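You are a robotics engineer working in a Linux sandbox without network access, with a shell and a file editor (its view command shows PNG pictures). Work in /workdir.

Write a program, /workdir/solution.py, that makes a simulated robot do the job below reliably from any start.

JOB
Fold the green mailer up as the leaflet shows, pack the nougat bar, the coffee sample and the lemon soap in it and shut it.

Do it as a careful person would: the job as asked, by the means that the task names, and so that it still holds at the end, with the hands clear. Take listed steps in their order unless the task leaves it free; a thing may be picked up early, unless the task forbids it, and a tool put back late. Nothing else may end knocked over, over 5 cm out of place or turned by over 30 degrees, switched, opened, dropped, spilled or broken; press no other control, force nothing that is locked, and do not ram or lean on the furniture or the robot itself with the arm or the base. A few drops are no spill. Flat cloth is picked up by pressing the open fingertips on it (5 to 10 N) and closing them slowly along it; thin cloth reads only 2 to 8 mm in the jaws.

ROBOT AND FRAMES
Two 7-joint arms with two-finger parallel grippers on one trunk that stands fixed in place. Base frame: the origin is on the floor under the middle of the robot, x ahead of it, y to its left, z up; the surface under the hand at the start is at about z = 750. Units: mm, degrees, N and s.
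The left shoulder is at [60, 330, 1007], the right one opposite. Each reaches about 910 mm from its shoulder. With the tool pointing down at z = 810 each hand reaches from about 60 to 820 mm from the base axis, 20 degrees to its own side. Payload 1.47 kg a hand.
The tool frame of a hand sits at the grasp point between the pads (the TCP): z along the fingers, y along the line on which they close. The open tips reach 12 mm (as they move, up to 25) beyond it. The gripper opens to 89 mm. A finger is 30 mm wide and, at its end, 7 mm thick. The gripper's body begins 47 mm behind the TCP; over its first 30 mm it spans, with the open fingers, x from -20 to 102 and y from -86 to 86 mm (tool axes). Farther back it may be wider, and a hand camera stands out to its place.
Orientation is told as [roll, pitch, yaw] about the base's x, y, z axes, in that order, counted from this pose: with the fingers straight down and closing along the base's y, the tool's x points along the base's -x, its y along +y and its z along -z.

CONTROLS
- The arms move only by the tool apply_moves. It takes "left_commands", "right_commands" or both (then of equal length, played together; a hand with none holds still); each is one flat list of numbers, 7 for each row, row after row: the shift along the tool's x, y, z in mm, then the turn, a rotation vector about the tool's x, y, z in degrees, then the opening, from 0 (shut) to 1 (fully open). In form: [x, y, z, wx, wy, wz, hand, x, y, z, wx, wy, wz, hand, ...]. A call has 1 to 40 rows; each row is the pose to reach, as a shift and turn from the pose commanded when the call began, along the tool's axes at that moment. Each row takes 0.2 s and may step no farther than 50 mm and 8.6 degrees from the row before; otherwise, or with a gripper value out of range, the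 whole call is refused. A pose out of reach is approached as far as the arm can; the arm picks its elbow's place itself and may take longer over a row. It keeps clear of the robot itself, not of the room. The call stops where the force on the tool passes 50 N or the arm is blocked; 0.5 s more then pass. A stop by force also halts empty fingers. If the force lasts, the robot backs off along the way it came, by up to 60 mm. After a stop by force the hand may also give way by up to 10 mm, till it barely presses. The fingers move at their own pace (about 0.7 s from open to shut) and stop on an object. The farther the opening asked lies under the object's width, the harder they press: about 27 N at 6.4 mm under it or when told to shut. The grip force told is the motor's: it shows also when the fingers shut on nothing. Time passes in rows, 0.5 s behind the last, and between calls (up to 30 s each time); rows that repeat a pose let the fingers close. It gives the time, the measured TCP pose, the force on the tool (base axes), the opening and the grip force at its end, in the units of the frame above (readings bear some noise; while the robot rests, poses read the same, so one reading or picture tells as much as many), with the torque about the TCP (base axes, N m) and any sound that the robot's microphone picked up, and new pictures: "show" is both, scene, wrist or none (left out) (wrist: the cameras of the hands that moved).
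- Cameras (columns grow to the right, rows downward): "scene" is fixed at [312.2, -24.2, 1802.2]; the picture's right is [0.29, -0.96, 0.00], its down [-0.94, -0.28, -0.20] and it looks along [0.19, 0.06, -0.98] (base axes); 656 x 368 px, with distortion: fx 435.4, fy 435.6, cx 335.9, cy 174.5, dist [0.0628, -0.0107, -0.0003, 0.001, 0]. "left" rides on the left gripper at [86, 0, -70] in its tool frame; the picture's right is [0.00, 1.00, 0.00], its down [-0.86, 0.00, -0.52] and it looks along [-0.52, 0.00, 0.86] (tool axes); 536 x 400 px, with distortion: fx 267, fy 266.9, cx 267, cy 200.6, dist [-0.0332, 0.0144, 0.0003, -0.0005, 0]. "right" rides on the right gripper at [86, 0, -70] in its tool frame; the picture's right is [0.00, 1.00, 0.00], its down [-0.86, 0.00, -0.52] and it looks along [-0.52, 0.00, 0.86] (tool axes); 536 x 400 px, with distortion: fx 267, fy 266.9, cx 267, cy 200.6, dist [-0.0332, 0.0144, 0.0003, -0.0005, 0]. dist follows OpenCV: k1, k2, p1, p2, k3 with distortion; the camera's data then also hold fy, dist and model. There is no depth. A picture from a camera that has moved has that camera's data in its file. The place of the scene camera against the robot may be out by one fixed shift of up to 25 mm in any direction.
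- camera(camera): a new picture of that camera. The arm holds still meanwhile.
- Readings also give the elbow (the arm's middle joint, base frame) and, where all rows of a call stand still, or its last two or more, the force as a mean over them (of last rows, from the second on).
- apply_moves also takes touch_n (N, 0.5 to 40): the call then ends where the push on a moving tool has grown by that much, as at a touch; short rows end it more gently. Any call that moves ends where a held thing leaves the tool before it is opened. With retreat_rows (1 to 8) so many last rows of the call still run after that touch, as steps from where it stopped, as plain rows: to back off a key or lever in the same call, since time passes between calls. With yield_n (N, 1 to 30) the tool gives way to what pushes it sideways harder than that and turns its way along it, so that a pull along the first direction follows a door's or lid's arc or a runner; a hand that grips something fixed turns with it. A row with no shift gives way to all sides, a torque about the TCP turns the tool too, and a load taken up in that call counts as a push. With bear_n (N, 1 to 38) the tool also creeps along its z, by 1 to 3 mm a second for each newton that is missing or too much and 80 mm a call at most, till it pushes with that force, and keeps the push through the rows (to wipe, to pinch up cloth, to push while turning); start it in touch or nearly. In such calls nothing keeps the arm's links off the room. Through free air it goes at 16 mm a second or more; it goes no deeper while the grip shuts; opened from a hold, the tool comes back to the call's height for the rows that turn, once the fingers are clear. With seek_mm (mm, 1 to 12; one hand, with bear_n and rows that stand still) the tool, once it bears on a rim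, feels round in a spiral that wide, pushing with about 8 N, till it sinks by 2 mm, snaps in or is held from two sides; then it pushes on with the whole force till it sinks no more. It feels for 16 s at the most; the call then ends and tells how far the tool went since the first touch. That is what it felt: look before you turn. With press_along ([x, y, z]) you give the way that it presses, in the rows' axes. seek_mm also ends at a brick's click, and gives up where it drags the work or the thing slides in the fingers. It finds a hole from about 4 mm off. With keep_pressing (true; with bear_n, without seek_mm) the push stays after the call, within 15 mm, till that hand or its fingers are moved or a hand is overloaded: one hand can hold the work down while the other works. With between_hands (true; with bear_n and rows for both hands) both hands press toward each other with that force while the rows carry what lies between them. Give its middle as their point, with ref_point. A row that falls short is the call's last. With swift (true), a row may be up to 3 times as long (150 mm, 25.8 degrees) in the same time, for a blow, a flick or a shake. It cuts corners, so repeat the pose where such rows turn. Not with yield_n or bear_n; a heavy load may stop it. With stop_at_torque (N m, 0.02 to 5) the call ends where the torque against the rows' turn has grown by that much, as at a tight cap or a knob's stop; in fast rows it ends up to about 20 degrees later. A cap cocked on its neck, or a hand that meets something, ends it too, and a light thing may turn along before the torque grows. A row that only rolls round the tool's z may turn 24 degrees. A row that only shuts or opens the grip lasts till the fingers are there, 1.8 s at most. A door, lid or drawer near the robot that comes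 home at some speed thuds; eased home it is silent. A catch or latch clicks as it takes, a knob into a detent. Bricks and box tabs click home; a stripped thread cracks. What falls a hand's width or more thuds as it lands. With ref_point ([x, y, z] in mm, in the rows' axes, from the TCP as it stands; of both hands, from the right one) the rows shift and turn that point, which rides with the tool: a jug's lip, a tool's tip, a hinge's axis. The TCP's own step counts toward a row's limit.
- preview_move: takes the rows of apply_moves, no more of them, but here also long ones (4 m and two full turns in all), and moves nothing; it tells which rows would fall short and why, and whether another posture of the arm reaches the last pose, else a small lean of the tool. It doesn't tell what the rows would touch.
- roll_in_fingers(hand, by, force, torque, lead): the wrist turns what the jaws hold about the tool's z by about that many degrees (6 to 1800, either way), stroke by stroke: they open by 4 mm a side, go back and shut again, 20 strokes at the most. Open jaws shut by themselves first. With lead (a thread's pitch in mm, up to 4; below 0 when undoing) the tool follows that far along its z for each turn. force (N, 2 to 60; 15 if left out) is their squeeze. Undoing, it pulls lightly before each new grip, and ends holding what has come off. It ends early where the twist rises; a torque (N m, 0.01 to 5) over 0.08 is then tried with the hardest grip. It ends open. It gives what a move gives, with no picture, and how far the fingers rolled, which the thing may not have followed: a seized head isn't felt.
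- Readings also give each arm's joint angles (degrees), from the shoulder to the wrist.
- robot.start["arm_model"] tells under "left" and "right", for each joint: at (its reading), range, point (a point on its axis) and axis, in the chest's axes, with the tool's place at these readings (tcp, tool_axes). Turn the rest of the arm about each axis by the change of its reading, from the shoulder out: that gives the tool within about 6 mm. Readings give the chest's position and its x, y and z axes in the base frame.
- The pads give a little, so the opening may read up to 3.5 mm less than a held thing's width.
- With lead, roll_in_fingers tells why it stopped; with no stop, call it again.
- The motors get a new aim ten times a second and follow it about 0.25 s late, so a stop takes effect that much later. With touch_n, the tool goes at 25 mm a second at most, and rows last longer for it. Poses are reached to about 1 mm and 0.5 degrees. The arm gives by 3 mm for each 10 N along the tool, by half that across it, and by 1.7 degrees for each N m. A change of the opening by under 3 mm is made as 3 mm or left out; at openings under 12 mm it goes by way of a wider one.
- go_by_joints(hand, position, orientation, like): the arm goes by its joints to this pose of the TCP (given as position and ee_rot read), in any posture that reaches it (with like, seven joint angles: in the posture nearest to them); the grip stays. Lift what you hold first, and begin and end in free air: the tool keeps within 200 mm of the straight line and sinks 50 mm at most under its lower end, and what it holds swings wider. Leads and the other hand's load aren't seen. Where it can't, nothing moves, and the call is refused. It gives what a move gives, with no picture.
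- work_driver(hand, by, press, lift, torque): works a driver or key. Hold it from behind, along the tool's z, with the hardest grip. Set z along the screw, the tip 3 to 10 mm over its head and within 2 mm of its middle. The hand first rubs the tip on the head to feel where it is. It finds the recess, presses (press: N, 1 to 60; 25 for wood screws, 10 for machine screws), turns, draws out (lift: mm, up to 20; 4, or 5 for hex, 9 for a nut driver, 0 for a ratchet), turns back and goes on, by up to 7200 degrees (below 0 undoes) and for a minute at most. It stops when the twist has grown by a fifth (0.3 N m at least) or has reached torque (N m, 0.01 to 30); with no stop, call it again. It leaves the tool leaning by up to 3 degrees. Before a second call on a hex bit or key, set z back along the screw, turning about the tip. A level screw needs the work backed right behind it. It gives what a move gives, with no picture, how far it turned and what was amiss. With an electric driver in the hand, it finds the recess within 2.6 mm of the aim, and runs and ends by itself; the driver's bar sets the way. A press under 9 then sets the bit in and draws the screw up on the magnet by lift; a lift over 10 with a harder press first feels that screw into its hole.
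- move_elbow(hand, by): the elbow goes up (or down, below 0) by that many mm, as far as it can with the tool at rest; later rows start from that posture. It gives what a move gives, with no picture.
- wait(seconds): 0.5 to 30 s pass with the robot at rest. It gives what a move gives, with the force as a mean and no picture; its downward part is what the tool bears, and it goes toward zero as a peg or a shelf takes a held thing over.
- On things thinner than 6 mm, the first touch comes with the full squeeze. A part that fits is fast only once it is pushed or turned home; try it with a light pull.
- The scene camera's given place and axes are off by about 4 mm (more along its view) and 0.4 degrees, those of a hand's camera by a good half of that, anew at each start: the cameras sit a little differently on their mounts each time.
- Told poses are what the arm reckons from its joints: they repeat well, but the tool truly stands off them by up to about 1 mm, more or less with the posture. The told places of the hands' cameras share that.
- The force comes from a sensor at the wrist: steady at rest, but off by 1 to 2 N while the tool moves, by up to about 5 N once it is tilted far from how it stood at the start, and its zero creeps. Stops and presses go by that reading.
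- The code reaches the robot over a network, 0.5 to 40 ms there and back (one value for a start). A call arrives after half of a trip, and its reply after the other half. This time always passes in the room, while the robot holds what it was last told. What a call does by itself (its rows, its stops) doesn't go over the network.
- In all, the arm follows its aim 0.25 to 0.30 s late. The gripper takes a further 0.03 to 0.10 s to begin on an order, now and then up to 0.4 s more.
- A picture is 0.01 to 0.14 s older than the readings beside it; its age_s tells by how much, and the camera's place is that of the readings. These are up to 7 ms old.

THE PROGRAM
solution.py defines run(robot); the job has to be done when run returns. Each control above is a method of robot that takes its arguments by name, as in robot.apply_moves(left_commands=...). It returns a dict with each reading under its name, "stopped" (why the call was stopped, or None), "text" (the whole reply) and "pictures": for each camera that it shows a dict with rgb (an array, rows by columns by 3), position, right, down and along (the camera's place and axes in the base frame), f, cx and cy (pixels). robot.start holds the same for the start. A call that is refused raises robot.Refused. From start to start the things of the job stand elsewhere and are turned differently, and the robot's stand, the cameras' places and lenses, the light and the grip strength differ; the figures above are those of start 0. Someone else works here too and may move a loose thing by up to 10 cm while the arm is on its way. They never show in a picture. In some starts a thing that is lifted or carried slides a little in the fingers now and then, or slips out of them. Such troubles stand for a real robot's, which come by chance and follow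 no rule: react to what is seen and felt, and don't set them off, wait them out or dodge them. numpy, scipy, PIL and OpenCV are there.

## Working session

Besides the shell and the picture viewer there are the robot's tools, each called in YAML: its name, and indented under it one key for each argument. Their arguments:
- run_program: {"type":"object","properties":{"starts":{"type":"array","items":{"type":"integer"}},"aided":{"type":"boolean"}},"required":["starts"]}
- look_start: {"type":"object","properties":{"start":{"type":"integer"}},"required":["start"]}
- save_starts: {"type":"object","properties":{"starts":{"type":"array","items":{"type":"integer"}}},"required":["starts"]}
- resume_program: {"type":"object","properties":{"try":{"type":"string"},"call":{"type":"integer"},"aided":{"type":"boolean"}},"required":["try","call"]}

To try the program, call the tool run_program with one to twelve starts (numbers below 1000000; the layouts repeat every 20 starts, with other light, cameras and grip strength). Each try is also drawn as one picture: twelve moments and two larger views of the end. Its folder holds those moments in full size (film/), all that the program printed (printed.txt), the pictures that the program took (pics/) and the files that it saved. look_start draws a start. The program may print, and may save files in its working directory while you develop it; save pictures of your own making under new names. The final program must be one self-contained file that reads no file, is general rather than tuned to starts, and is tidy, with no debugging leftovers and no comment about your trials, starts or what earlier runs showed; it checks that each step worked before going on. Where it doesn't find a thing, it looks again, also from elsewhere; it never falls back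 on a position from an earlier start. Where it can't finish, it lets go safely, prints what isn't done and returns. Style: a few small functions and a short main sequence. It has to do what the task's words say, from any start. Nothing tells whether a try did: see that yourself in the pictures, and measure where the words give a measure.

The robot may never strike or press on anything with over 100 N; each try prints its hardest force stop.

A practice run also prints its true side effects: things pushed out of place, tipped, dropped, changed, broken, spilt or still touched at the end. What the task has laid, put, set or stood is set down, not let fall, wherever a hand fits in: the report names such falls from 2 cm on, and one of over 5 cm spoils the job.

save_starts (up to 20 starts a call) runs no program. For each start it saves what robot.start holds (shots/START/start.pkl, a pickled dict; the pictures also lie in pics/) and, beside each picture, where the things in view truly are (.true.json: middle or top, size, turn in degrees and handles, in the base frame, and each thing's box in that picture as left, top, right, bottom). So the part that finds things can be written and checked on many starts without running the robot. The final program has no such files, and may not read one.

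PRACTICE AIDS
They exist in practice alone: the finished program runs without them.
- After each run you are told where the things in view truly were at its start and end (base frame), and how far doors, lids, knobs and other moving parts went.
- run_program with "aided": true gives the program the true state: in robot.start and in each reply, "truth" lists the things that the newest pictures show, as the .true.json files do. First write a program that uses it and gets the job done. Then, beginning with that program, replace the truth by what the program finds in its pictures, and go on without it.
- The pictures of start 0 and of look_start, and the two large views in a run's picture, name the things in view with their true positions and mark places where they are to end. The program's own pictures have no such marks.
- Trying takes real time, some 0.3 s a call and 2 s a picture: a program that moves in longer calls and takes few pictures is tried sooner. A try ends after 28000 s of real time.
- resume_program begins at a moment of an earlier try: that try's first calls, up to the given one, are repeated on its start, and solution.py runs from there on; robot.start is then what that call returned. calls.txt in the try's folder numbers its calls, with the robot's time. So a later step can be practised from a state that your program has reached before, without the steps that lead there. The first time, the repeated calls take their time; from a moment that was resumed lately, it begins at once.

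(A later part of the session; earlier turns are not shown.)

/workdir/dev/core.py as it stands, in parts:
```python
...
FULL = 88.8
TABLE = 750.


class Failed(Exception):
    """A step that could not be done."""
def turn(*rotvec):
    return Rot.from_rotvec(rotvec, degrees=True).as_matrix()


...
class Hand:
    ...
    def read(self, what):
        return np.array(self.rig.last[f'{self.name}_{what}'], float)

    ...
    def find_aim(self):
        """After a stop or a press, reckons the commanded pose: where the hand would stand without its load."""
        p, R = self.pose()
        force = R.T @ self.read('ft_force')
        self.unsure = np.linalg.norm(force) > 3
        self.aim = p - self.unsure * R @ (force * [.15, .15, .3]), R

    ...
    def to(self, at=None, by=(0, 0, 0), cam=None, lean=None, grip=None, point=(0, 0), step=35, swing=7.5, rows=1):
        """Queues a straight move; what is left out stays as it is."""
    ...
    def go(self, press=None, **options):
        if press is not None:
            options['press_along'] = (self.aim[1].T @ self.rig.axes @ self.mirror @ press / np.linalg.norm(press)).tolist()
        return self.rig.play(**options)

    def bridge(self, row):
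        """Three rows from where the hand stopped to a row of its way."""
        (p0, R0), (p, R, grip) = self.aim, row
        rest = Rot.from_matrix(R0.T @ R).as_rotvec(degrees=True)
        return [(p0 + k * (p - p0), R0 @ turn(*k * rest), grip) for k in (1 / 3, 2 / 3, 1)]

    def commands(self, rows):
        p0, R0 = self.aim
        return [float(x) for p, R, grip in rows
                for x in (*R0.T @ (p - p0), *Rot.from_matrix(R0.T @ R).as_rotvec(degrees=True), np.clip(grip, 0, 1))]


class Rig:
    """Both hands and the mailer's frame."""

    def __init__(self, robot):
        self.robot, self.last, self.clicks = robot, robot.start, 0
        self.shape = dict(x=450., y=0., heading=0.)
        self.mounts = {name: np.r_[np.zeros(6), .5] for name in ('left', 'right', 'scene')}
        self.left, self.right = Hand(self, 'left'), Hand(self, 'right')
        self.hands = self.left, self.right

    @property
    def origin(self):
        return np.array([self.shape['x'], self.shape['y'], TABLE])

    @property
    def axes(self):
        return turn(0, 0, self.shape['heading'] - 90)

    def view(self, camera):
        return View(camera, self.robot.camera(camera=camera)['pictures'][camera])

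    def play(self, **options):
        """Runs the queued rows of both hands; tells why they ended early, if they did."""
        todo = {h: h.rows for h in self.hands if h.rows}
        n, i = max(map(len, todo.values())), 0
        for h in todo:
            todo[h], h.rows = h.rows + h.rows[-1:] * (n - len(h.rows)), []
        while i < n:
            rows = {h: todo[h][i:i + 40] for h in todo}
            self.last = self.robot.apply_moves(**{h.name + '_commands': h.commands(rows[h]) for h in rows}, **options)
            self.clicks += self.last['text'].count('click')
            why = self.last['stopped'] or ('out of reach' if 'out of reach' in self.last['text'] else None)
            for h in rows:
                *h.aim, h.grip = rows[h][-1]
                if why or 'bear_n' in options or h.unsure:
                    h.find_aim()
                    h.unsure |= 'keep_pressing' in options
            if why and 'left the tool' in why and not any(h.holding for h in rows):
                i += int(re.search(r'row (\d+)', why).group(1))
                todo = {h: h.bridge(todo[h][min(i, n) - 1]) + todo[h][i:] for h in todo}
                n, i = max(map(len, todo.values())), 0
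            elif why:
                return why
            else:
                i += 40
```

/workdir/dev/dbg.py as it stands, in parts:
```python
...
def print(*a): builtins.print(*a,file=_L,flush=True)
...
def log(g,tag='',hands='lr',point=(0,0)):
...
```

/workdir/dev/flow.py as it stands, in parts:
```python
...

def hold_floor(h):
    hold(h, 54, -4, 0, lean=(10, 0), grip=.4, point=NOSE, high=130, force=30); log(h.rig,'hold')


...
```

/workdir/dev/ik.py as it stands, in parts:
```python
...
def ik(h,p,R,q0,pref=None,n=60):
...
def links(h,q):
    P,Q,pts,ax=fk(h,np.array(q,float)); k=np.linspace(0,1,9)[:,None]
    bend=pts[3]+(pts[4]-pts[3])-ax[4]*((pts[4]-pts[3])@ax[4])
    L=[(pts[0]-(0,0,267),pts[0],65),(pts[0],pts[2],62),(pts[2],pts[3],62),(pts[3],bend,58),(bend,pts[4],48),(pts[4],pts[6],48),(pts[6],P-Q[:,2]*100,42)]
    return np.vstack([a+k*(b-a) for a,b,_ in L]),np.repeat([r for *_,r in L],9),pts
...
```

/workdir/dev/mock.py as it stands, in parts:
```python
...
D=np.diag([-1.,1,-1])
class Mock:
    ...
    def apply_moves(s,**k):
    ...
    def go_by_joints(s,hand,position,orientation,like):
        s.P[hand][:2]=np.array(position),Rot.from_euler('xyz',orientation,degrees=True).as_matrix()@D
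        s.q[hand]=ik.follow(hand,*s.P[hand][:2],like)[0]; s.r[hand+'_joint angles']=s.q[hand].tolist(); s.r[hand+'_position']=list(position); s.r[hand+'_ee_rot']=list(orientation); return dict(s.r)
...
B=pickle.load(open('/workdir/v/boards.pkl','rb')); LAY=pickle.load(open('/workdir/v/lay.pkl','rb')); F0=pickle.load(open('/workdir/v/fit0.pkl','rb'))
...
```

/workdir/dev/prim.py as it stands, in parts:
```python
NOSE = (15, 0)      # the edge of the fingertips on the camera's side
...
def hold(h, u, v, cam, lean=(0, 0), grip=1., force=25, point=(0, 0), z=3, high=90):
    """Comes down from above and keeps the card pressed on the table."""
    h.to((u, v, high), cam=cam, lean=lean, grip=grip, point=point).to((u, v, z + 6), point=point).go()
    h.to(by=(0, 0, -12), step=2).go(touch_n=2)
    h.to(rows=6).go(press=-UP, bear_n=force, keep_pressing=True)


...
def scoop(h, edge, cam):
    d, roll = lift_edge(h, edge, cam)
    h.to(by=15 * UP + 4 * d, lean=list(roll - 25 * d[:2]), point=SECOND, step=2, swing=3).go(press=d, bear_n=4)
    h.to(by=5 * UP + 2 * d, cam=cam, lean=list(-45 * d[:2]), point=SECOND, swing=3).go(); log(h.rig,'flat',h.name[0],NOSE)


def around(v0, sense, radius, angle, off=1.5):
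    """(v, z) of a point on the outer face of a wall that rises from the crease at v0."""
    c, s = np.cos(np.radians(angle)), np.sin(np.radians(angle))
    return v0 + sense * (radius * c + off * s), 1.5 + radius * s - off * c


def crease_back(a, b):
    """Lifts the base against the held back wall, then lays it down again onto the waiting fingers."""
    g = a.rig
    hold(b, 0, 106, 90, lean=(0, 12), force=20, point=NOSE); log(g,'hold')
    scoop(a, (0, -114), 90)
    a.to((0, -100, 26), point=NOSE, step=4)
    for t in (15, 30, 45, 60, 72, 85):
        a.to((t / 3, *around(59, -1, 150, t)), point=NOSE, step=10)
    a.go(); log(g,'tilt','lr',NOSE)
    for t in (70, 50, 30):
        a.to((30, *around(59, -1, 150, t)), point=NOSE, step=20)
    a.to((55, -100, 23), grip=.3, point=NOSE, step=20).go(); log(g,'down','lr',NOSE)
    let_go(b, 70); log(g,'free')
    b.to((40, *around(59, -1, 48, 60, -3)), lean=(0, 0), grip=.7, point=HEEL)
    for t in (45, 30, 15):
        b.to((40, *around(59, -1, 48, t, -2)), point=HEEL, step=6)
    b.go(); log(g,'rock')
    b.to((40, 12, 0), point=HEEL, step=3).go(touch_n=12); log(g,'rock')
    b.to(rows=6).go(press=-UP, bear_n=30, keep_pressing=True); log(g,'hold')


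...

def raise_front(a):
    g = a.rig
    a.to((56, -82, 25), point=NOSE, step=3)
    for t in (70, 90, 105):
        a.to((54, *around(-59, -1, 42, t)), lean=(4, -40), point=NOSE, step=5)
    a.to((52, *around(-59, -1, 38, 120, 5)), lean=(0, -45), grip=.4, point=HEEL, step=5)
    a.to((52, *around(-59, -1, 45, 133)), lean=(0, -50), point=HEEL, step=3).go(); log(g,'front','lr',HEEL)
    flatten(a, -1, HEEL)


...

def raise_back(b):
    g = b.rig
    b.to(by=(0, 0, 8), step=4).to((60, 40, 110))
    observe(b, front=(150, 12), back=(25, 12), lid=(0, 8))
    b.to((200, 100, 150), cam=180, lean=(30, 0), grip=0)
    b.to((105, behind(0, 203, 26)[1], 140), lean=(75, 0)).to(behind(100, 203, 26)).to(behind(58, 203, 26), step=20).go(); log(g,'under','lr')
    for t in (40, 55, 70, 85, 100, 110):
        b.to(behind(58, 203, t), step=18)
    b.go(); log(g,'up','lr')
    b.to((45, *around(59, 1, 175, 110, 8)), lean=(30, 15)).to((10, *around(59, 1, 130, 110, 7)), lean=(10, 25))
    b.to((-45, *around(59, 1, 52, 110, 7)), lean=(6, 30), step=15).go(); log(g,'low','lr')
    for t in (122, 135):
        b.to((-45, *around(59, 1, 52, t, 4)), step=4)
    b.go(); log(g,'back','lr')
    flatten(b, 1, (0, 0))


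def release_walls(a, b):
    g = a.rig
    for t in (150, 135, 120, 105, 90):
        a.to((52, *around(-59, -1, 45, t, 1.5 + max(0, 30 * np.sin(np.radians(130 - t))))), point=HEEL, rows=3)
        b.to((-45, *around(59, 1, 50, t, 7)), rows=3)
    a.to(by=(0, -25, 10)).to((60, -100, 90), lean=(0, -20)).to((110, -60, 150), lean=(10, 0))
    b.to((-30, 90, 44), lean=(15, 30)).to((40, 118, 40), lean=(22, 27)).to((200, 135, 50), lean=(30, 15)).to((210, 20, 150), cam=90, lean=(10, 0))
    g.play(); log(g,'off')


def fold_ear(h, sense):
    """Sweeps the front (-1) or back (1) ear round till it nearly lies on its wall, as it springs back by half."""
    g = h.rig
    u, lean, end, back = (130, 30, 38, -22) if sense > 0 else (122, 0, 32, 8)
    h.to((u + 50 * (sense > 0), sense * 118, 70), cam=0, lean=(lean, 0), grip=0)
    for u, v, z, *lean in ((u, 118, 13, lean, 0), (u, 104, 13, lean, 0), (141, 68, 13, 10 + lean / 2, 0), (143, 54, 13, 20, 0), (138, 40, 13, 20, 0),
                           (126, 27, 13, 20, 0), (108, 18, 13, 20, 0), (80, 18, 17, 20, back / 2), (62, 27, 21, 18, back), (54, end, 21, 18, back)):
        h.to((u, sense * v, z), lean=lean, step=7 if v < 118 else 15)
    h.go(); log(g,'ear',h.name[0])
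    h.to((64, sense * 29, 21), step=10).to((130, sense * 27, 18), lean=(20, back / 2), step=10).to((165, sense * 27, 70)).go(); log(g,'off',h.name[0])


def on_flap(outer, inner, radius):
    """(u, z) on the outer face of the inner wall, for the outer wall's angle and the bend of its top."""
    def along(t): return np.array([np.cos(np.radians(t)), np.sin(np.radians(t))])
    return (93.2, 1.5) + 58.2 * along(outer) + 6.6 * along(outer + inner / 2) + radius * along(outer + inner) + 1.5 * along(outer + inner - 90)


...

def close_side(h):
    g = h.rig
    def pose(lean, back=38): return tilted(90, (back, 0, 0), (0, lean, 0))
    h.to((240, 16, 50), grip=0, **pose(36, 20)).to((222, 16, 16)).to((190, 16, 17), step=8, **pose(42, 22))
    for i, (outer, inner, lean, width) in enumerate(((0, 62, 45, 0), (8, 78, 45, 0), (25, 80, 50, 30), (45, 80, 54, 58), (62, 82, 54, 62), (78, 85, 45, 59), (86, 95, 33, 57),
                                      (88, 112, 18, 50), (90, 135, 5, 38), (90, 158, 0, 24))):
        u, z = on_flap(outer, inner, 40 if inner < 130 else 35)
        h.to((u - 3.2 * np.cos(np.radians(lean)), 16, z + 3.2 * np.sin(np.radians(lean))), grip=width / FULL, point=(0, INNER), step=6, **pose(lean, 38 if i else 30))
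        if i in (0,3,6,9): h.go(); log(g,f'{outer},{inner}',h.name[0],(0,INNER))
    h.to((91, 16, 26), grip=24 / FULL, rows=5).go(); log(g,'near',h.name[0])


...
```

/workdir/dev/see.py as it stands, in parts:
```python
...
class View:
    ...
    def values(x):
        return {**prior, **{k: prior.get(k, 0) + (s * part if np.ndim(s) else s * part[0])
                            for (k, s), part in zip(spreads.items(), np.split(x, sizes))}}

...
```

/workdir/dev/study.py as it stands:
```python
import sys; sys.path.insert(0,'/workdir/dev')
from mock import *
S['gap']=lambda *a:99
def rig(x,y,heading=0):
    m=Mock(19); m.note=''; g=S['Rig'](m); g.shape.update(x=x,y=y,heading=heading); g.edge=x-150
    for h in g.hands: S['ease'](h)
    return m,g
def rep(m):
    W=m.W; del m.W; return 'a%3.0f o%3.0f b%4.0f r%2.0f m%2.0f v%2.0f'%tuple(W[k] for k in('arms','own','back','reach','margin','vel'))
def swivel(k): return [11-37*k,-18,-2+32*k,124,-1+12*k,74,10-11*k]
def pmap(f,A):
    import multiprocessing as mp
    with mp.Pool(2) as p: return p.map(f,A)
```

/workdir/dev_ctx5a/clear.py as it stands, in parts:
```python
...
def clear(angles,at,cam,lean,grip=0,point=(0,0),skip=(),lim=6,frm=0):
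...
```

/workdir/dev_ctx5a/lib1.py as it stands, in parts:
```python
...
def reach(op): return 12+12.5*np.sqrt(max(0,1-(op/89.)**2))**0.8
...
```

```bash
cd /workdir && cat >> dev/ik.py <<'E'
def pair(ql,qr):
    (A,r,pa),(B,_,pb)=links('left',ql),links('right',qr); D=np.linalg.norm(A[:,None]-B,axis=2)-r[:,None]-r; i,j=np.unravel_index(D.argmin(),D.shape)
    return round(D.min()),'L%.1f R%.1f'%(i/9,j/9),A[i].round().tolist(),B[j].round().tolist()
E
cat > /tmp/s1.py <<'E'
exec(open('/workdir/dev/study.py').read())
_a=ik.arms; P=[]
def arms(a,b): P.append(ik.pair(a,b)); return _a(a,b)
ik.arms=arms
def f(a):
    x,y=a; o=f'{x} {y:4d}'
    for k in(0,-1.5):
        m,g=rig(x,y); S['ease'](g.left,swivel(k)); S['hold_floor'](g.left); h=g.right; S['ease'](h,swivel(1)); rep(m); P.clear()
        h.to((240, 16, 200)).to((240, 16, 120),cam=90); S['close_side'](h); h.to((91,16,14),grip=.25).go()
        h.to(by=(0, 0, 10), grip=.35, step=4).to(by=(0, -10, 70)).go()
        o+='\n   side '+rep(m)+str(min(P))
        m,g=rig(x,y); far,near=g.right,g.left; S['ease'](near,swivel(k)); P.clear()
        far.to((130, -60, 150), cam=90); near.to((100, 60, 150), cam=90).go(); S['crease_back'](far,near); S['raise_front'](far)
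        o+='\n   back '+rep(m)+str(min(P)); P.clear()
        S['raise_back'](near); S['release_walls'](far,near)
        o+='\n   rais '+rep(m)+str(min(P))
    return o
print('\n'.join(pmap(f,[(359,190),(495,144),(405,126),(355,20)])))
E
python3 /tmp/s1.py
```

```text
359  190
   side a 28 o 68 b-118 r 0 m 0 v67(28, 'L4.8 R4.9', [264.0, 267.0, 1058.0], [184.0, 173.0, 1047.0])
   back a 24 o 85 b -38 r 0 m25 v11(24, 'L0.6 R5.9', [60.0, 330.0, 907.0], [139.0, 218.0, 907.0])
   rais a 83 o 85 b -95 r 0 m26 v11(83, 'L5.7 R6.9', [368.0, 236.0, 949.0], [244.0, 138.0, 877.0])
   side a 42 o 66 b-118 r 0 m 0 v67(42, 'L4.8 R4.9', [264.0, 285.0, 1056.0], [184.0, 173.0, 1047.0])
   back a 24 o 85 b -37 r 0 m26 v33(24, 'L0.6 R5.9', [60.0, 330.0, 907.0], [139.0, 218.0, 907.0])
   rais a 84 o 85 b -92 r 0 m 6 v14(84, 'L5.7 R6.9', [368.0, 237.0, 949.0], [244.0, 138.0, 877.0])
495  144
   side a 48 o104 b -22 r 0 m31 v12(48, 'L4.8 R4.9', [395.0, 239.0, 1053.0], [311.0, 123.0, 1040.0])
   back a 43 o149 b -24 r 0 m39 v15(43, 'L4.7 R5.9', [509.0, 184.0, 1077.0], [406.0, 116.0, 1013.0])
   rais a 83 o148 b  34 r 0 m35 v15(83, 'L5.7 R6.9', [504.0, 190.0, 949.0], [380.0, 92.0, 877.0])
   side a 20 o104 b -22 r 0 m31 v12(20, 'L4.7 R4.9', [371.0, 208.0, 1092.0], [311.0, 123.0, 1040.0])
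   back a -9 o149 b -24 r 0 m39 v15(-9, 'L4.4 R5.6', [424.0, 120.0, 1113.0], [384.0, 88.0, 1042.0])
   rais a 71 o148 b  47 r 0 m32 v15(71, 'L4.7 R5.2', [390.0, 158.0, 1084.0], [310.0, 49.0, 984.0])
405  126
   side a 23 o 90 b -37 r 0 m 0 v25(23, 'L4.9 R4.9', [325.0, 217.0, 1016.0], [263.0, 117.0, 1001.0])
   back a 55 o116 b -33 r 0 m33 v13(55, 'L4.8 R6.9', [457.0, 164.0, 1052.0], [351.0, 98.0, 978.0])
   rais a 85 o114 b -53 r 0 m31 v14(85, 'L5.8 R6.9', [423.0, 170.0, 937.0], [290.0, 74.0, 877.0])
   side a 15 o 90 b -37 r 0 m 0 v25(15, 'L4.9 R4.9', [325.0, 207.0, 1018.0], [263.0, 117.0, 1001.0])
   back a 18 o120 b -33 r 0 m33 v14(18, 'L4.6 R5.7', [383.0, 117.0, 1108.0], [304.0, 80.0, 1035.0])
   rais a 79 o104 b -31 r 0 m 9 v17(79, 'L5.6 R6.9', [404.0, 167.0, 961.0], [290.0, 74.0, 877.0])
355   20
   side a 49 o 41 b -91 r 0 m 0 v37(49, 'L5.2 R4.9', [300.0, 128.0, 988.0], [218.0, 9.0, 1005.0])
   back a 70 o 77 b -68 r 0 m22 v13(70, 'L5.1 R6.9', [445.0, 58.0, 1003.0], [301.0, -8.0, 978.0])
   rais a 85 o 75 b -78 r 0 m21 v15(85, 'L6.9 R6.9', [382.0, 60.0, 875.0], [240.0, -32.0, 877.0])
   side a 36 o 41 b -91 r 0 m 0 v37(36, 'L4.9 R4.9', [278.0, 127.0, 1013.0], [218.0, 9.0, 1005.0])
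   back a 42 o 77 b -68 r 0 m22 v13(42, 'L4.8 R6.9', [399.0, 45.0, 1050.0], [301.0, -8.0, 978.0])
   rais a 85 o 73 b -14 r 0 m 4 v15(85, 'L5.8 R6.9', [373.0, 64.0, 937.0], [240.0, -32.0, 877.0])
```

```bash
cd /workdir && python3 - <<'E'
s=open('dev/prim.py').read()
old=s[s.index('    scoop(a, (0, -114), 90)'):s.index("    a.to((55, -100, 23)")]
new='''    scoop(a, (45, -114), 90)
    a.to((45, -100, 26), point=NOSE, step=4)
    for t in (15, 30, 45, 60, 72, 85):
        a.to((50, *around(59, -1, 150, t)), point=NOSE, step=10)
    a.go(); log(g,'tilt','lr',NOSE)
    for t in (70, 50, 30):
        a.to((50, *around(59, -1, 150, t)), point=NOSE, step=20)
'''
s=s.replace(old,new)
old=s[s.index('def fold_ear'):s.index('def on_flap')]
new='''def fold_ear(h, sense):
    """Sweeps the front (-1) or back (1) ear round till it nearly lies on its wall, as it springs back by half."""
    g = h.rig
    if sense > 0:
        way, end, back = [(180, 118, 70, 30, 0), (130, 118, 13, 30, 0), (130, 104, 13, 30, 0), (141, 68, 13, 22, 0)], 38, -22
    else:
        way, end, back = [(124, 105, 75, 0, 18), (124, 126, 45, 0, 18), (124, 126, 13, 0, 18), (124, 104, 13, 0, 14), (141, 68, 13, 5, 8)], 32, 8
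    way += [(143, 54, 13, 14, 0), (138, 40, 13, 20, 0), (126, 27, 13, 20, 0), (108, 18, 13, 20, 0),
            (80, 18, 17, 20, back / 2), (62, 27, 21, 18, back), (54, end, 21, 18, back)]
    for i, (u, v, z, *lean) in enumerate(way):
        h.to((u, sense * v, z), cam=0, lean=lean, grip=0, step=7 if v < 105 else 12 if i else 35)
    h.go(); log(g,'ear',h.name[0])
    h.to((64, sense * 29, 21), step=10).to((130, sense * 27, 18), lean=(20, back / 2), step=10).to((165, sense * 27, 70)).go(); log(g,'off',h.name[0])


'''
s=s.replace(old,new)
open('dev/prim.py','w').write(s)
s=open('dev/flow.py').read()
s=s.replace("hold(h, 54, -4, 0, lean=(10, 0), grip=.4","hold(h, 44, -4, 0, lean=(20, 0), grip=.4")
open('dev/flow.py','w').write(s)
E
dev/M; sed -i 's/for k in(0,-1.5)/for k in(0,1)/' /tmp/s1.py; python3 /tmp/s1.py;  N=14 VEL=999 python3 dev/mock.py 15 13 17 | cut -c1-150
```

```text
359  190
   side a 43 o 71 b-118 r 0 m 0 v67(43, 'L4.8 R4.9', [273.0, 280.0, 1060.0], [184.0, 173.0, 1047.0])
   back a 60 o 85 b -38 r 0 m25 v11(60, 'L0.6 R5.9', [60.0, 330.0, 907.0], [150.0, 182.0, 913.0])
   rais a 83 o 85 b -95 r 0 m26 v11(83, 'L5.7 R6.9', [368.0, 236.0, 949.0], [244.0, 138.0, 877.0])
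   side a 39 o 73 b-118 r 0 m 0 v67(39, 'L4.7 R4.9', [257.0, 273.0, 1100.0], [184.0, 173.0, 1047.0])
   back a 60 o 85 b -37 r 0 m25 v11(60, 'L0.6 R5.9', [60.0, 330.0, 907.0], [150.0, 182.0, 913.0])
   rais a 83 o 85 b -74 r 0 m26 v11(83, 'L5.7 R6.9', [368.0, 235.0, 949.0], [244.0, 138.0, 877.0])
495  144
   side a 58 o104 b -22 r 0 m31 v12(58, 'L4.8 R4.9', [399.0, 249.0, 1053.0], [311.0, 123.0, 1040.0])
   back a 54 o149 b -24 r 0 m38 v15(54, 'L4.8 R6.9', [539.0, 174.0, 1048.0], [441.0, 94.0, 978.0])
   rais a 83 o148 b  34 r 0 m35 v15(83, 'L5.7 R6.9', [504.0, 190.0, 949.0], [380.0, 92.0, 877.0])
   side a 76 o104 b -22 r 0 m31 v12(76, 'L4.9 R4.9', [415.0, 262.0, 1009.0], [315.0, 127.0, 971.0])
   back a 75 o149 b -24 r 0 m38 v15(75, 'L5.1 R6.9', [582.0, 178.0, 1003.0], [441.0, 94.0, 978.0])
   rais a 85 o148 b  34 r 0 m34 v15(85, 'L6.9 R6.9', [522.0, 184.0, 875.0], [380.0, 92.0, 877.0])
405  126
   side a 30 o 90 b -37 r 0 m 0 v25(30, 'L4.9 R4.9', [330.0, 223.0, 1016.0], [263.0, 117.0, 1001.0])
   back a 66 o116 b -33 r 0 m31 v13(66, 'L4.9 R6.9', [481.0, 153.0, 1018.0], [351.0, 76.0, 978.0])
   rais a 85 o114 b -53 r 0 m31 v14(85, 'L5.8 R6.9', [423.0, 170.0, 937.0], [290.0, 74.0, 877.0])
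   side a 36 o 90 b -37 r 0 m 0 v25(36, 'L4.9 R4.9', [327.0, 231.0, 1013.0], [263.0, 117.0, 1001.0])
   back a 82 o118 b -33 r 0 m31 v13(82, 'L5.2 R6.9', [500.0, 160.0, 989.0], [351.0, 76.0, 978.0])
   rais a 85 o114 b -50 r 0 m30 v14(85, 'L6.9 R6.9', [432.0, 166.0, 875.0], [290.0, 74.0, 877.0])
355   20
   side a 42 o 41 b -91 r 0 m 0 v37(42, 'L4.9 R4.9', [275.0, 135.0, 1010.0], [218.0, 9.0, 1005.0])
   back a 80 o 77 b -68 r 0 m21 v13(80, 'L5.1 R6.9', [445.0, 58.0, 1003.0], [301.0, -30.0, 978.0])
   rais a 85 o 74 b -78 r 0 m21 v15(85, 'L6.9 R6.9', [382.0, 60.0, 875.0], [240.0, -32.0, 877.0])
   side a 65 o 41 b -91 r 0 m 0 v37(65, 'L5.2 R4.9', [296.0, 148.0, 979.0], [218.0, 9.0, 1005.0])
   back a 85 o 77 b -68 r 0 m21 v12(85, 'L5.9 R6.9', [382.0, 60.0, 920.0], [239.0, -32.0, 879.0])
   rais a 85 o 74 b-105 r 0 m21 v15(85, 'L6.9 R6.9', [382.0, 60.0, 875.0], [240.0, -32.0, 877.0])
== 15 calls 235 at 402 -49 111 [340 1] [400 0]
 7 drag:888<place_blank lr {'back': -119}
 84 observe:810<fold_ears l {'back': -125}
 97 observe:810<fold_ears r {'back': -124}
 108 close_side:651<fold_side r {'own': 38}
 127 lift_edge:521<crease_side l {'own': 39}
 133 close_side:651<fold_side l {'own': 38}
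 145 hold_wall:706<fold_lid r {'back': -134}
== 13 calls 223 at 394 215 24 [355 173] [400 60]
 72 observe:810<fold_ears l {'back': -114}
 97 close_side:651<fold_side r {'back': -119, 'margin': 0}
 111 lift_edge:515<crease_side l {'back': -118}
 119 observe:810<fold_side l {'back': -112}
 123 close_side:651<fold_side l {'own': 30}
 127 fold_side:948<left_side l {'back': -158, 'margin': 2}
 128 rest:697<fold_side l {'back': -145}
 147 hold_wall:706<fold_lid l {'own': 39, 'back': -113}
 166 leave_wall:712<lw l {'own': 39}
 167 rest:697<fold_lid l {'back': -113}
== 17 calls 223 at 426 76 -20 [405 126] [400 0]
 96 close_side:651<fold_side r {'board': 1}
 101 lock:81<fold_side r {'arms': 38}
 102 fold_side:948<right_side r {'arms': 36}
```

```bash
cd /workdir && cat > /tmp/s1.py <<'E'
exec(open('/workdir/dev/study.py').read())
def f(a):
    x,y=a; o=f'{x} {y:4d}'
    for k in(1,2,3,-2):
        m,g=rig(x,y); S['ease'](g.left,swivel(1)); S['hold_floor'](g.left); h=g.right; S['ease'](h,swivel(k)); rep(m)
        h.to((240, 16, 200)).to((240, 16, 120),cam=90); S['close_side'](h); h.to((91,16,14),grip=.25).go()
        h.to(by=(0, 0, 10), grip=.35, step=4).to(by=(0, -10, 70)).go()
        o+=' | '+rep(m)+' q%4.0f%4.0f'%tuple(m.q['right'][4:6])
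    return o
print('\n'.join(pmap(f,[(x,y) for x in(350,405,445,490) for y in(-175,-80,0,60,120,175)])))
E
python3 /tmp/s1.py
```

```text
350 -175 | a 65 o 26 b -90 r 0 m 1 v13 q 157 -10 | a 56 o 18 b -91 r 0 m 1 v19 q 133 -11 | a 59 o 14 b-103 r 0 m 0 v23 q 125 -12 | a 83 o -5 b-207 r 0 m 0 v75 q -99 -24
350  -80 | a 39 o 25 b -95 r 0 m 0 v29 q 166 -15 | a 39 o 17 b -76 r 0 m 1 v10 q 166 -15 | a 42 o 15 b -73 r 0 m 0 v11 q 154 -16 | a 83 o-14 b-146 r 0 m 0 v13 q-122 121
350    0 | a 30 o 34 b -98 r 0 m 0 v39 q 168 -21 | a 30 o 28 b -98 r 0 m 0 v13 q 168 -21 | a 32 o 26 b -93 r 0 m 3 v12 q 165 -21 | a 86 o-25 b -71 r 8 m 0 v17 q  80 -95
350   60 | a 44 o 50 b -89 r 0 m 0 v38 q 164 -27 | a 44 o 46 b-105 r 0 m 0 v14 q 164 -27 | a 49 o 44 b-112 r 0 m 3 v12 q 156 -27 | a105 o  8 b -18 r42 m 0 v19 q  79 -92
350  120 | a 51 o 67 b-122 r 0 m 0 v43 q 140 -37 | a 51 o 59 b-122 r 0 m 0 v15 q 140 -37 | a 51 o 56 b-124 r 0 m 0 v13 q 139 -37 | a128 o 37 b  23 r79 m 0 v27 q  77 -91
350  175 | a 42 o 71 b-133 r 0 m 0 v99 q 140 -44 | a 42 o 71 b-135 r 0 m 0 v16 q 140 -44 | a 44 o 69 b-146 r 0 m 1 v15 q 137 -45 | a151 o 47 b  24 r115 m 0 v32 q  70 -93
405 -175 | a 83 o 56 b -40 r 0 m 1 v25 q 159  -6 | a 83 o 54 b -48 r 0 m13 v17 q 135  -5 | a 83 o 51 b -66 r 0 m12 v18 q 116  -1 | a 83 o 16 b-131 r 0 m 1 v44 q -32 -13
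405  -80 | a 83 o 54 b -42 r 0 m 0 v39 q 168 -12 | a 83 o 52 b -33 r 0 m 0 v10 q 168 -12 | a 83 o 51 b -29 r 0 m12 v10 q 150 -12 | a 83 o 25 b -74 r 0 m 1 v19 q  98 -23
405    0 | a 77 o 60 b -43 r 0 m 0 v110 q 169 -18 | a 77 o 58 b -47 r 0 m 0 v38 q 169 -18 | a 77 o 56 b -44 r 0 m 0 v12 q 169 -18 | a 83 o 28 b  -7 r 0 m 1 v12 q  79 -82
405   60 | a 56 o 73 b -39 r 0 m 0 v57 q 168 -24 | a 56 o 72 b -51 r 0 m 0 v57 q 168 -24 | a 57 o 74 b -52 r 0 m 3 v28 q 164 -25 | a 93 o 50 b  26 r23 m 0 v14 q  75 -91
405  120 | a 37 o 89 b -38 r 0 m 0 v35 q 165 -31 | a 37 o 88 b -48 r 0 m 0 v34 q 165 -31 | a 49 o 84 b -57 r 0 m 6 v14 q 146 -34 | a115 o 60 b  29 r63 m 0 v16 q  72 -91
405  175 | a 34 o 92 b -37 r 0 m 0 v44 q 157 -39 | a 39 o 92 b -45 r 0 m 1 v20 q 150 -40 | a 46 o 92 b -71 r 0 m 4 v14 q 138 -43 | a140 o 69 b  30 r101 m 0 v17 q  65 -94
445 -175 | a 83 o 76 b -12 r 0 m 0 v53 q 167  -6 | a 83 o 74 b -12 r 0 m21 v17 q 135  -3 | a 83 o 81 b   0 r 0 m 0 v31 q 167  -6 | a 83 o 40 b -78 r 0 m 8 v13 q  10 -15
445  -80 | a 83 o 73 b -27 r 0 m 0 v95 q 170 -11 | a 83 o 73 b -15 r 0 m 0 v104 q 170 -11 | a 83 o 72 b  -5 r 0 m17 v10 q 153 -11 | a 83 o 55 b -27 r 0 m 2 v12 q  88 -31
445    0 | a 79 o 79 b -27 r 0 m 0 v46 q 170 -18 | a 78 o 79 b -25 r 0 m 0 v53 q 170 -18 | a 79 o 79 b -19 r 0 m 0 v53 q 170 -18 | a 83 o 56 b  28 r 0 m 0 v13 q  81 -72
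445   60 | a 62 o 90 b -29 r 0 m 0 v38 q 170 -24 | a 62 o 91 b -28 r 0 m 0 v44 q 170 -24 | a 62 o 92 b -22 r 0 m 0 v43 q 170 -24 | a 88 o 65 b  32 r13 m 0 v14 q  72 -92
445  120 | a 43 o104 b -30 r 0 m 0 v25 q 169 -30 | a 43 o104 b -30 r 0 m 0 v30 q 169 -31 | a 55 o 99 b -25 r 0 m11 v15 q 142 -34 | a111 o 77 b  33 r55 m 0 v16 q  65 -95
445  175 | a 67 o100 b -31 r 0 m10 v25 q  80 -85 | a 41 o108 b -31 r 0 m 6 v20 q 147 -41 | a 51 o108 b -27 r 0 m 4 v15 q 136 -44 | a 33 o108 b  33 r 0 m 2 v29 q 163 -38
490 -175 | a 83 o 97 b   1 r 0 m 0 v45 q 175  -6 | a 83 o 79 b  -4 r 0 m23 v10 q  73 -57 | a 83 o 95 b  37 r 0 m 0 v20 q 175  -6 | a 83 o 68 b -28 r 0 m 6 v11 q  39 -18
490  -80 | a 83 o 95 b -13 r 0 m 0 v43 q 171 -11 | a 83 o 71 b  -3 r 0 m20 v14 q  81 -50 | a 83 o 92 b   6 r 0 m12 v18 q 159 -11 | a 83 o 75 b  20 r 0 m 1 v14 q  85 -33
490    0 | a 80 o101 b -19 r 0 m 0 v34 q 170 -18 | a 83 o 76 b -16 r 0 m22 v12 q  78 -73 | a 77 o 96 b -10 r 0 m21 v16 q 148 -19 | a 83 o 74 b  33 r 0 m 1 v14 q  82 -64
490   60 | a 66 o112 b -18 r 0 m 0 v25 q 171 -24 | a 66 o105 b -18 r 0 m18 v19 q 148 -26 | a 70 o104 b -13 r 0 m20 v13 q 141 -27 | a 85 o 83 b  38 r 4 m 0 v14 q  67 -94
490  120 | a 80 o102 b -24 r 0 m16 v17 q  80 -79 | a 54 o118 b -23 r 0 m15 v18 q 147 -33 | a 62 o116 b -18 r 0 m 9 v14 q 135 -36 | a 51 o118 b  35 r 0 m12 v20 q 153 -32
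490  175 | a 65 o106 b -25 r 0 m34 v13 q 105 -60 | a 44 o127 b -25 r 0 m 9 v18 q 144 -42 | a 49 o127 b -20 r 0 m 0 v14 q 135 -44 | a 40 o127 b  36 r 0 m 9 v21 q 154 -40
```

```bash
cd /workdir && grep -l preview dev/*.py; for f in $(grep -l preview_move runs/*/solution.py | tail -2); do d=$(dirname $f); echo $d; cat $d/printed.txt $d/log.txt 2>/dev/null | cut -c1-400 | head -14; done
```

```text
runs/025_start19
ramp r (0, 200, 25) 90 (0, -45) 7 | every row is in reach
ramp r (0, 200, 25) 90 (0, -30) 7 | every row is in reach
ramp r (0, 240, 25) 90 (0, -45) 7 | every row is in reach
ramp r (0, 240, 25) 90 (0, -30) 7 | every row is in reach
ramp r (0, 280, 25) 90 (0, -45) 7 | every row is in reach
ramp r (0, 280, 25) 90 (0, -30) 7 | every row is in reach
ramp r (0, 320, 25) 90 (0, -45) 6 | every row is in reach
ramp r (0, 320, 25) 90 (0, -30) 6 | every row is in reach
ramp r (0, 260, 25) 120 (22, -39) 7 | every row is in reach
ramp r (0, 260, 25) 60 (-22, -39) 7 | every row is in reach
back r (0, 480, 5) 90 (0, 28) 7 | every row is in reach
back r (0, 520, 5) 90 (0, 28) 7 | every row is in reach
back r (0, 560, 5) 90 (0, 28) 7 | every row is in reach
back r (0, 600, 5) 90 (0, 28) 7 | right hand would fall short: row 7 (row 7: the arm is stretched; short by 24.0 mm and 2.0 degrees; no clear posture reaches the last pose from here; it does with the tool
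```

```bash
cd /workdir && mkdir -p old && cp dev/{core,see,prim,lid,shut,flow,pack,dbg,e14,mock}.py old/
python3 - <<'E'
s=open('/workdir/dev/core.py').read()
a=s.index("    def bridge(self, row):"); b=s.index("class Rig:")
s=s[:a]+'''    def bridge(self, row):
        """Three rows from where the hand stopped to a row of its way."""
        (p0, R0), (p, R, grip) = self.aim, row
        rest = Rot.from_matrix(R0.T @ R).as_rotvec(degrees=True)
        return [(p0 + k * (p - p0), R0 @ turn(*k * rest), grip) for k in (1 / 3, 2 / 3, 1)]

    def commands(self, rows):
        p0, R0 = self.aim
        return {self.name + '_commands': [float(x) for p, R, grip in rows for x in (
            *R0.T @ (p - p0), *Rot.from_matrix(R0.T @ R).as_rotvec(degrees=True), np.clip(grip, 0, 1))]}

    def home(self):
        return 440, -self.side * max(270, 230 - self.side * self.rig.shape['y']), TABLE + 290

    def ease(self, swivel=SWIVEL):
        """Goes home by the joints, into a posture that leaves each of them room; swivel brings the elbow inward."""
        like = np.array([11, -18, -2, 124, -1, 74, 10]) + swivel * np.array([-37, 0, 32, 0, 12, 0, -11])
        self.rig.last = self.rig.robot.go_by_joints(hand=self.name, position=list(self.home()), orientation=[0, 0, 180], like=like.tolist())
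        self.find_aim()

    def limber(self, swivels):
        """At home, takes the first of these postures from which the arm can follow its queued rows."""
        for swivel in swivels:
            self.ease(swivel)
            rows = self.rows[::-(len(self.rows) // 40 + 1)][::-1]
            if 'fall short' not in self.rig.robot.preview_move(**self.commands(rows))['text']:
                break
        return self


'''+s[b:]
a=s.index("    def play(self, **options):")
s=s[:a]+'''    def play(self, **options):
        """Runs the queued rows of both hands; tells whether a touch or a lost load ended them early."""
        todo = {h: h.rows for h in self.hands if h.rows}
        n = max(map(len, todo.values()))
        for h in todo:
            todo[h], h.rows = h.rows + h.rows[-1:] * (n - len(h.rows)), []
        for _ in range(30):
            rows = {h: todo[h][:40] for h in todo}
            self.last = self.robot.apply_moves(**{k: v for h in rows for k, v in h.commands(rows[h]).items()}, **options)
            self.clicks += self.last['text'].count('click')
            why = self.last['stopped'] or ''
            short = re.search(r'out of reach.*?row (\\d+)', self.last['text'])
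            for h in rows:
                *h.aim, h.grip = rows[h][-1]
                if why or short or 'bear_n' in options or h.unsure:
                    h.find_aim()
                    h.unsure |= 'keep_pressing' in options
            if why and (options or any(h.holding for h in rows)):
                return True
            if why and 'left the tool' not in why:
                raise Failed(why)
            done = int(re.search(r'row (\\d+)', why).group(1) if why else short.group(1) if short else 40)
            if done >= len(next(iter(todo.values()))) and not why:
                return False
            todo = {h: h.bridge(todo[h][done - bool(why)]) + todo[h][done + (not why):] if why or short else todo[h][done:] for h in todo}
        raise Failed('a move is out of reach')
'''
s=s.replace("TABLE = 750.\n","TABLE = 750.\nSWIVEL = .5\n")
open('/workdir/dev/core.py','w').write(s)
E
grep -h "left the tool" runs/*/log.txt | cut -c1-300 | sort | uniq | head -5; grep -h "out of reach, appr" runs/071*/log.txt | head -1 | cut -c100-500
```

```text
  off   96s |r 35.2 -26.5 31.8 F -0.7 -1.1 1.6 | fw=133 lfe=-6 rfe=-6 BOX 2 5 1 y2 t0 STOP:row 5 (right hand): the held thing left the tool; 
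STOP stopped in row 3 (left hand): the held thing left the tool; the commanded pose is now the measured one
free    46s |l -0.1 51.8 45.8 F -0.1 -0.0 0.4 |r 0.0 -124.4 141.1 F -0.7 -0.4 -0.3 | fw=37 BOX 1 4 2 y0 t0 STOP:row 5 (left hand): the held thing left the tool;  
put     714s |r 293.1 55.8 39.6 F -1.3 -0.3 -1.2 | bw=90 fw=90? lbe=90? lfe=90? liw=92? llw=98 low=90? lwt=87 l=-35 rbe=90 rfe=90 riw=92 rlw=101 row=90 rwt=88 tf=59? STOP:row 11 (right hand): the held thing left the tool 
put     724s |l 285.9 106.7 39.7 F 0.2 -0.2 -0.9 | bw=89? fw=91? lbe=79 lfe=81? liw=79 llw=100? l=-34? rbe=90 rfe=90 riw=91 rlw=93 row=90 rwt=88 tf=59 STOP:row 5 (left hand): the held thing left the tool;  
BOX 1 51 60 y-0 t77 right hand out of reach, approached as far as the arm can: row 22 (row 22: the arm would meet the other arm; short by 4.0 mm and 0.0 degrees)
```

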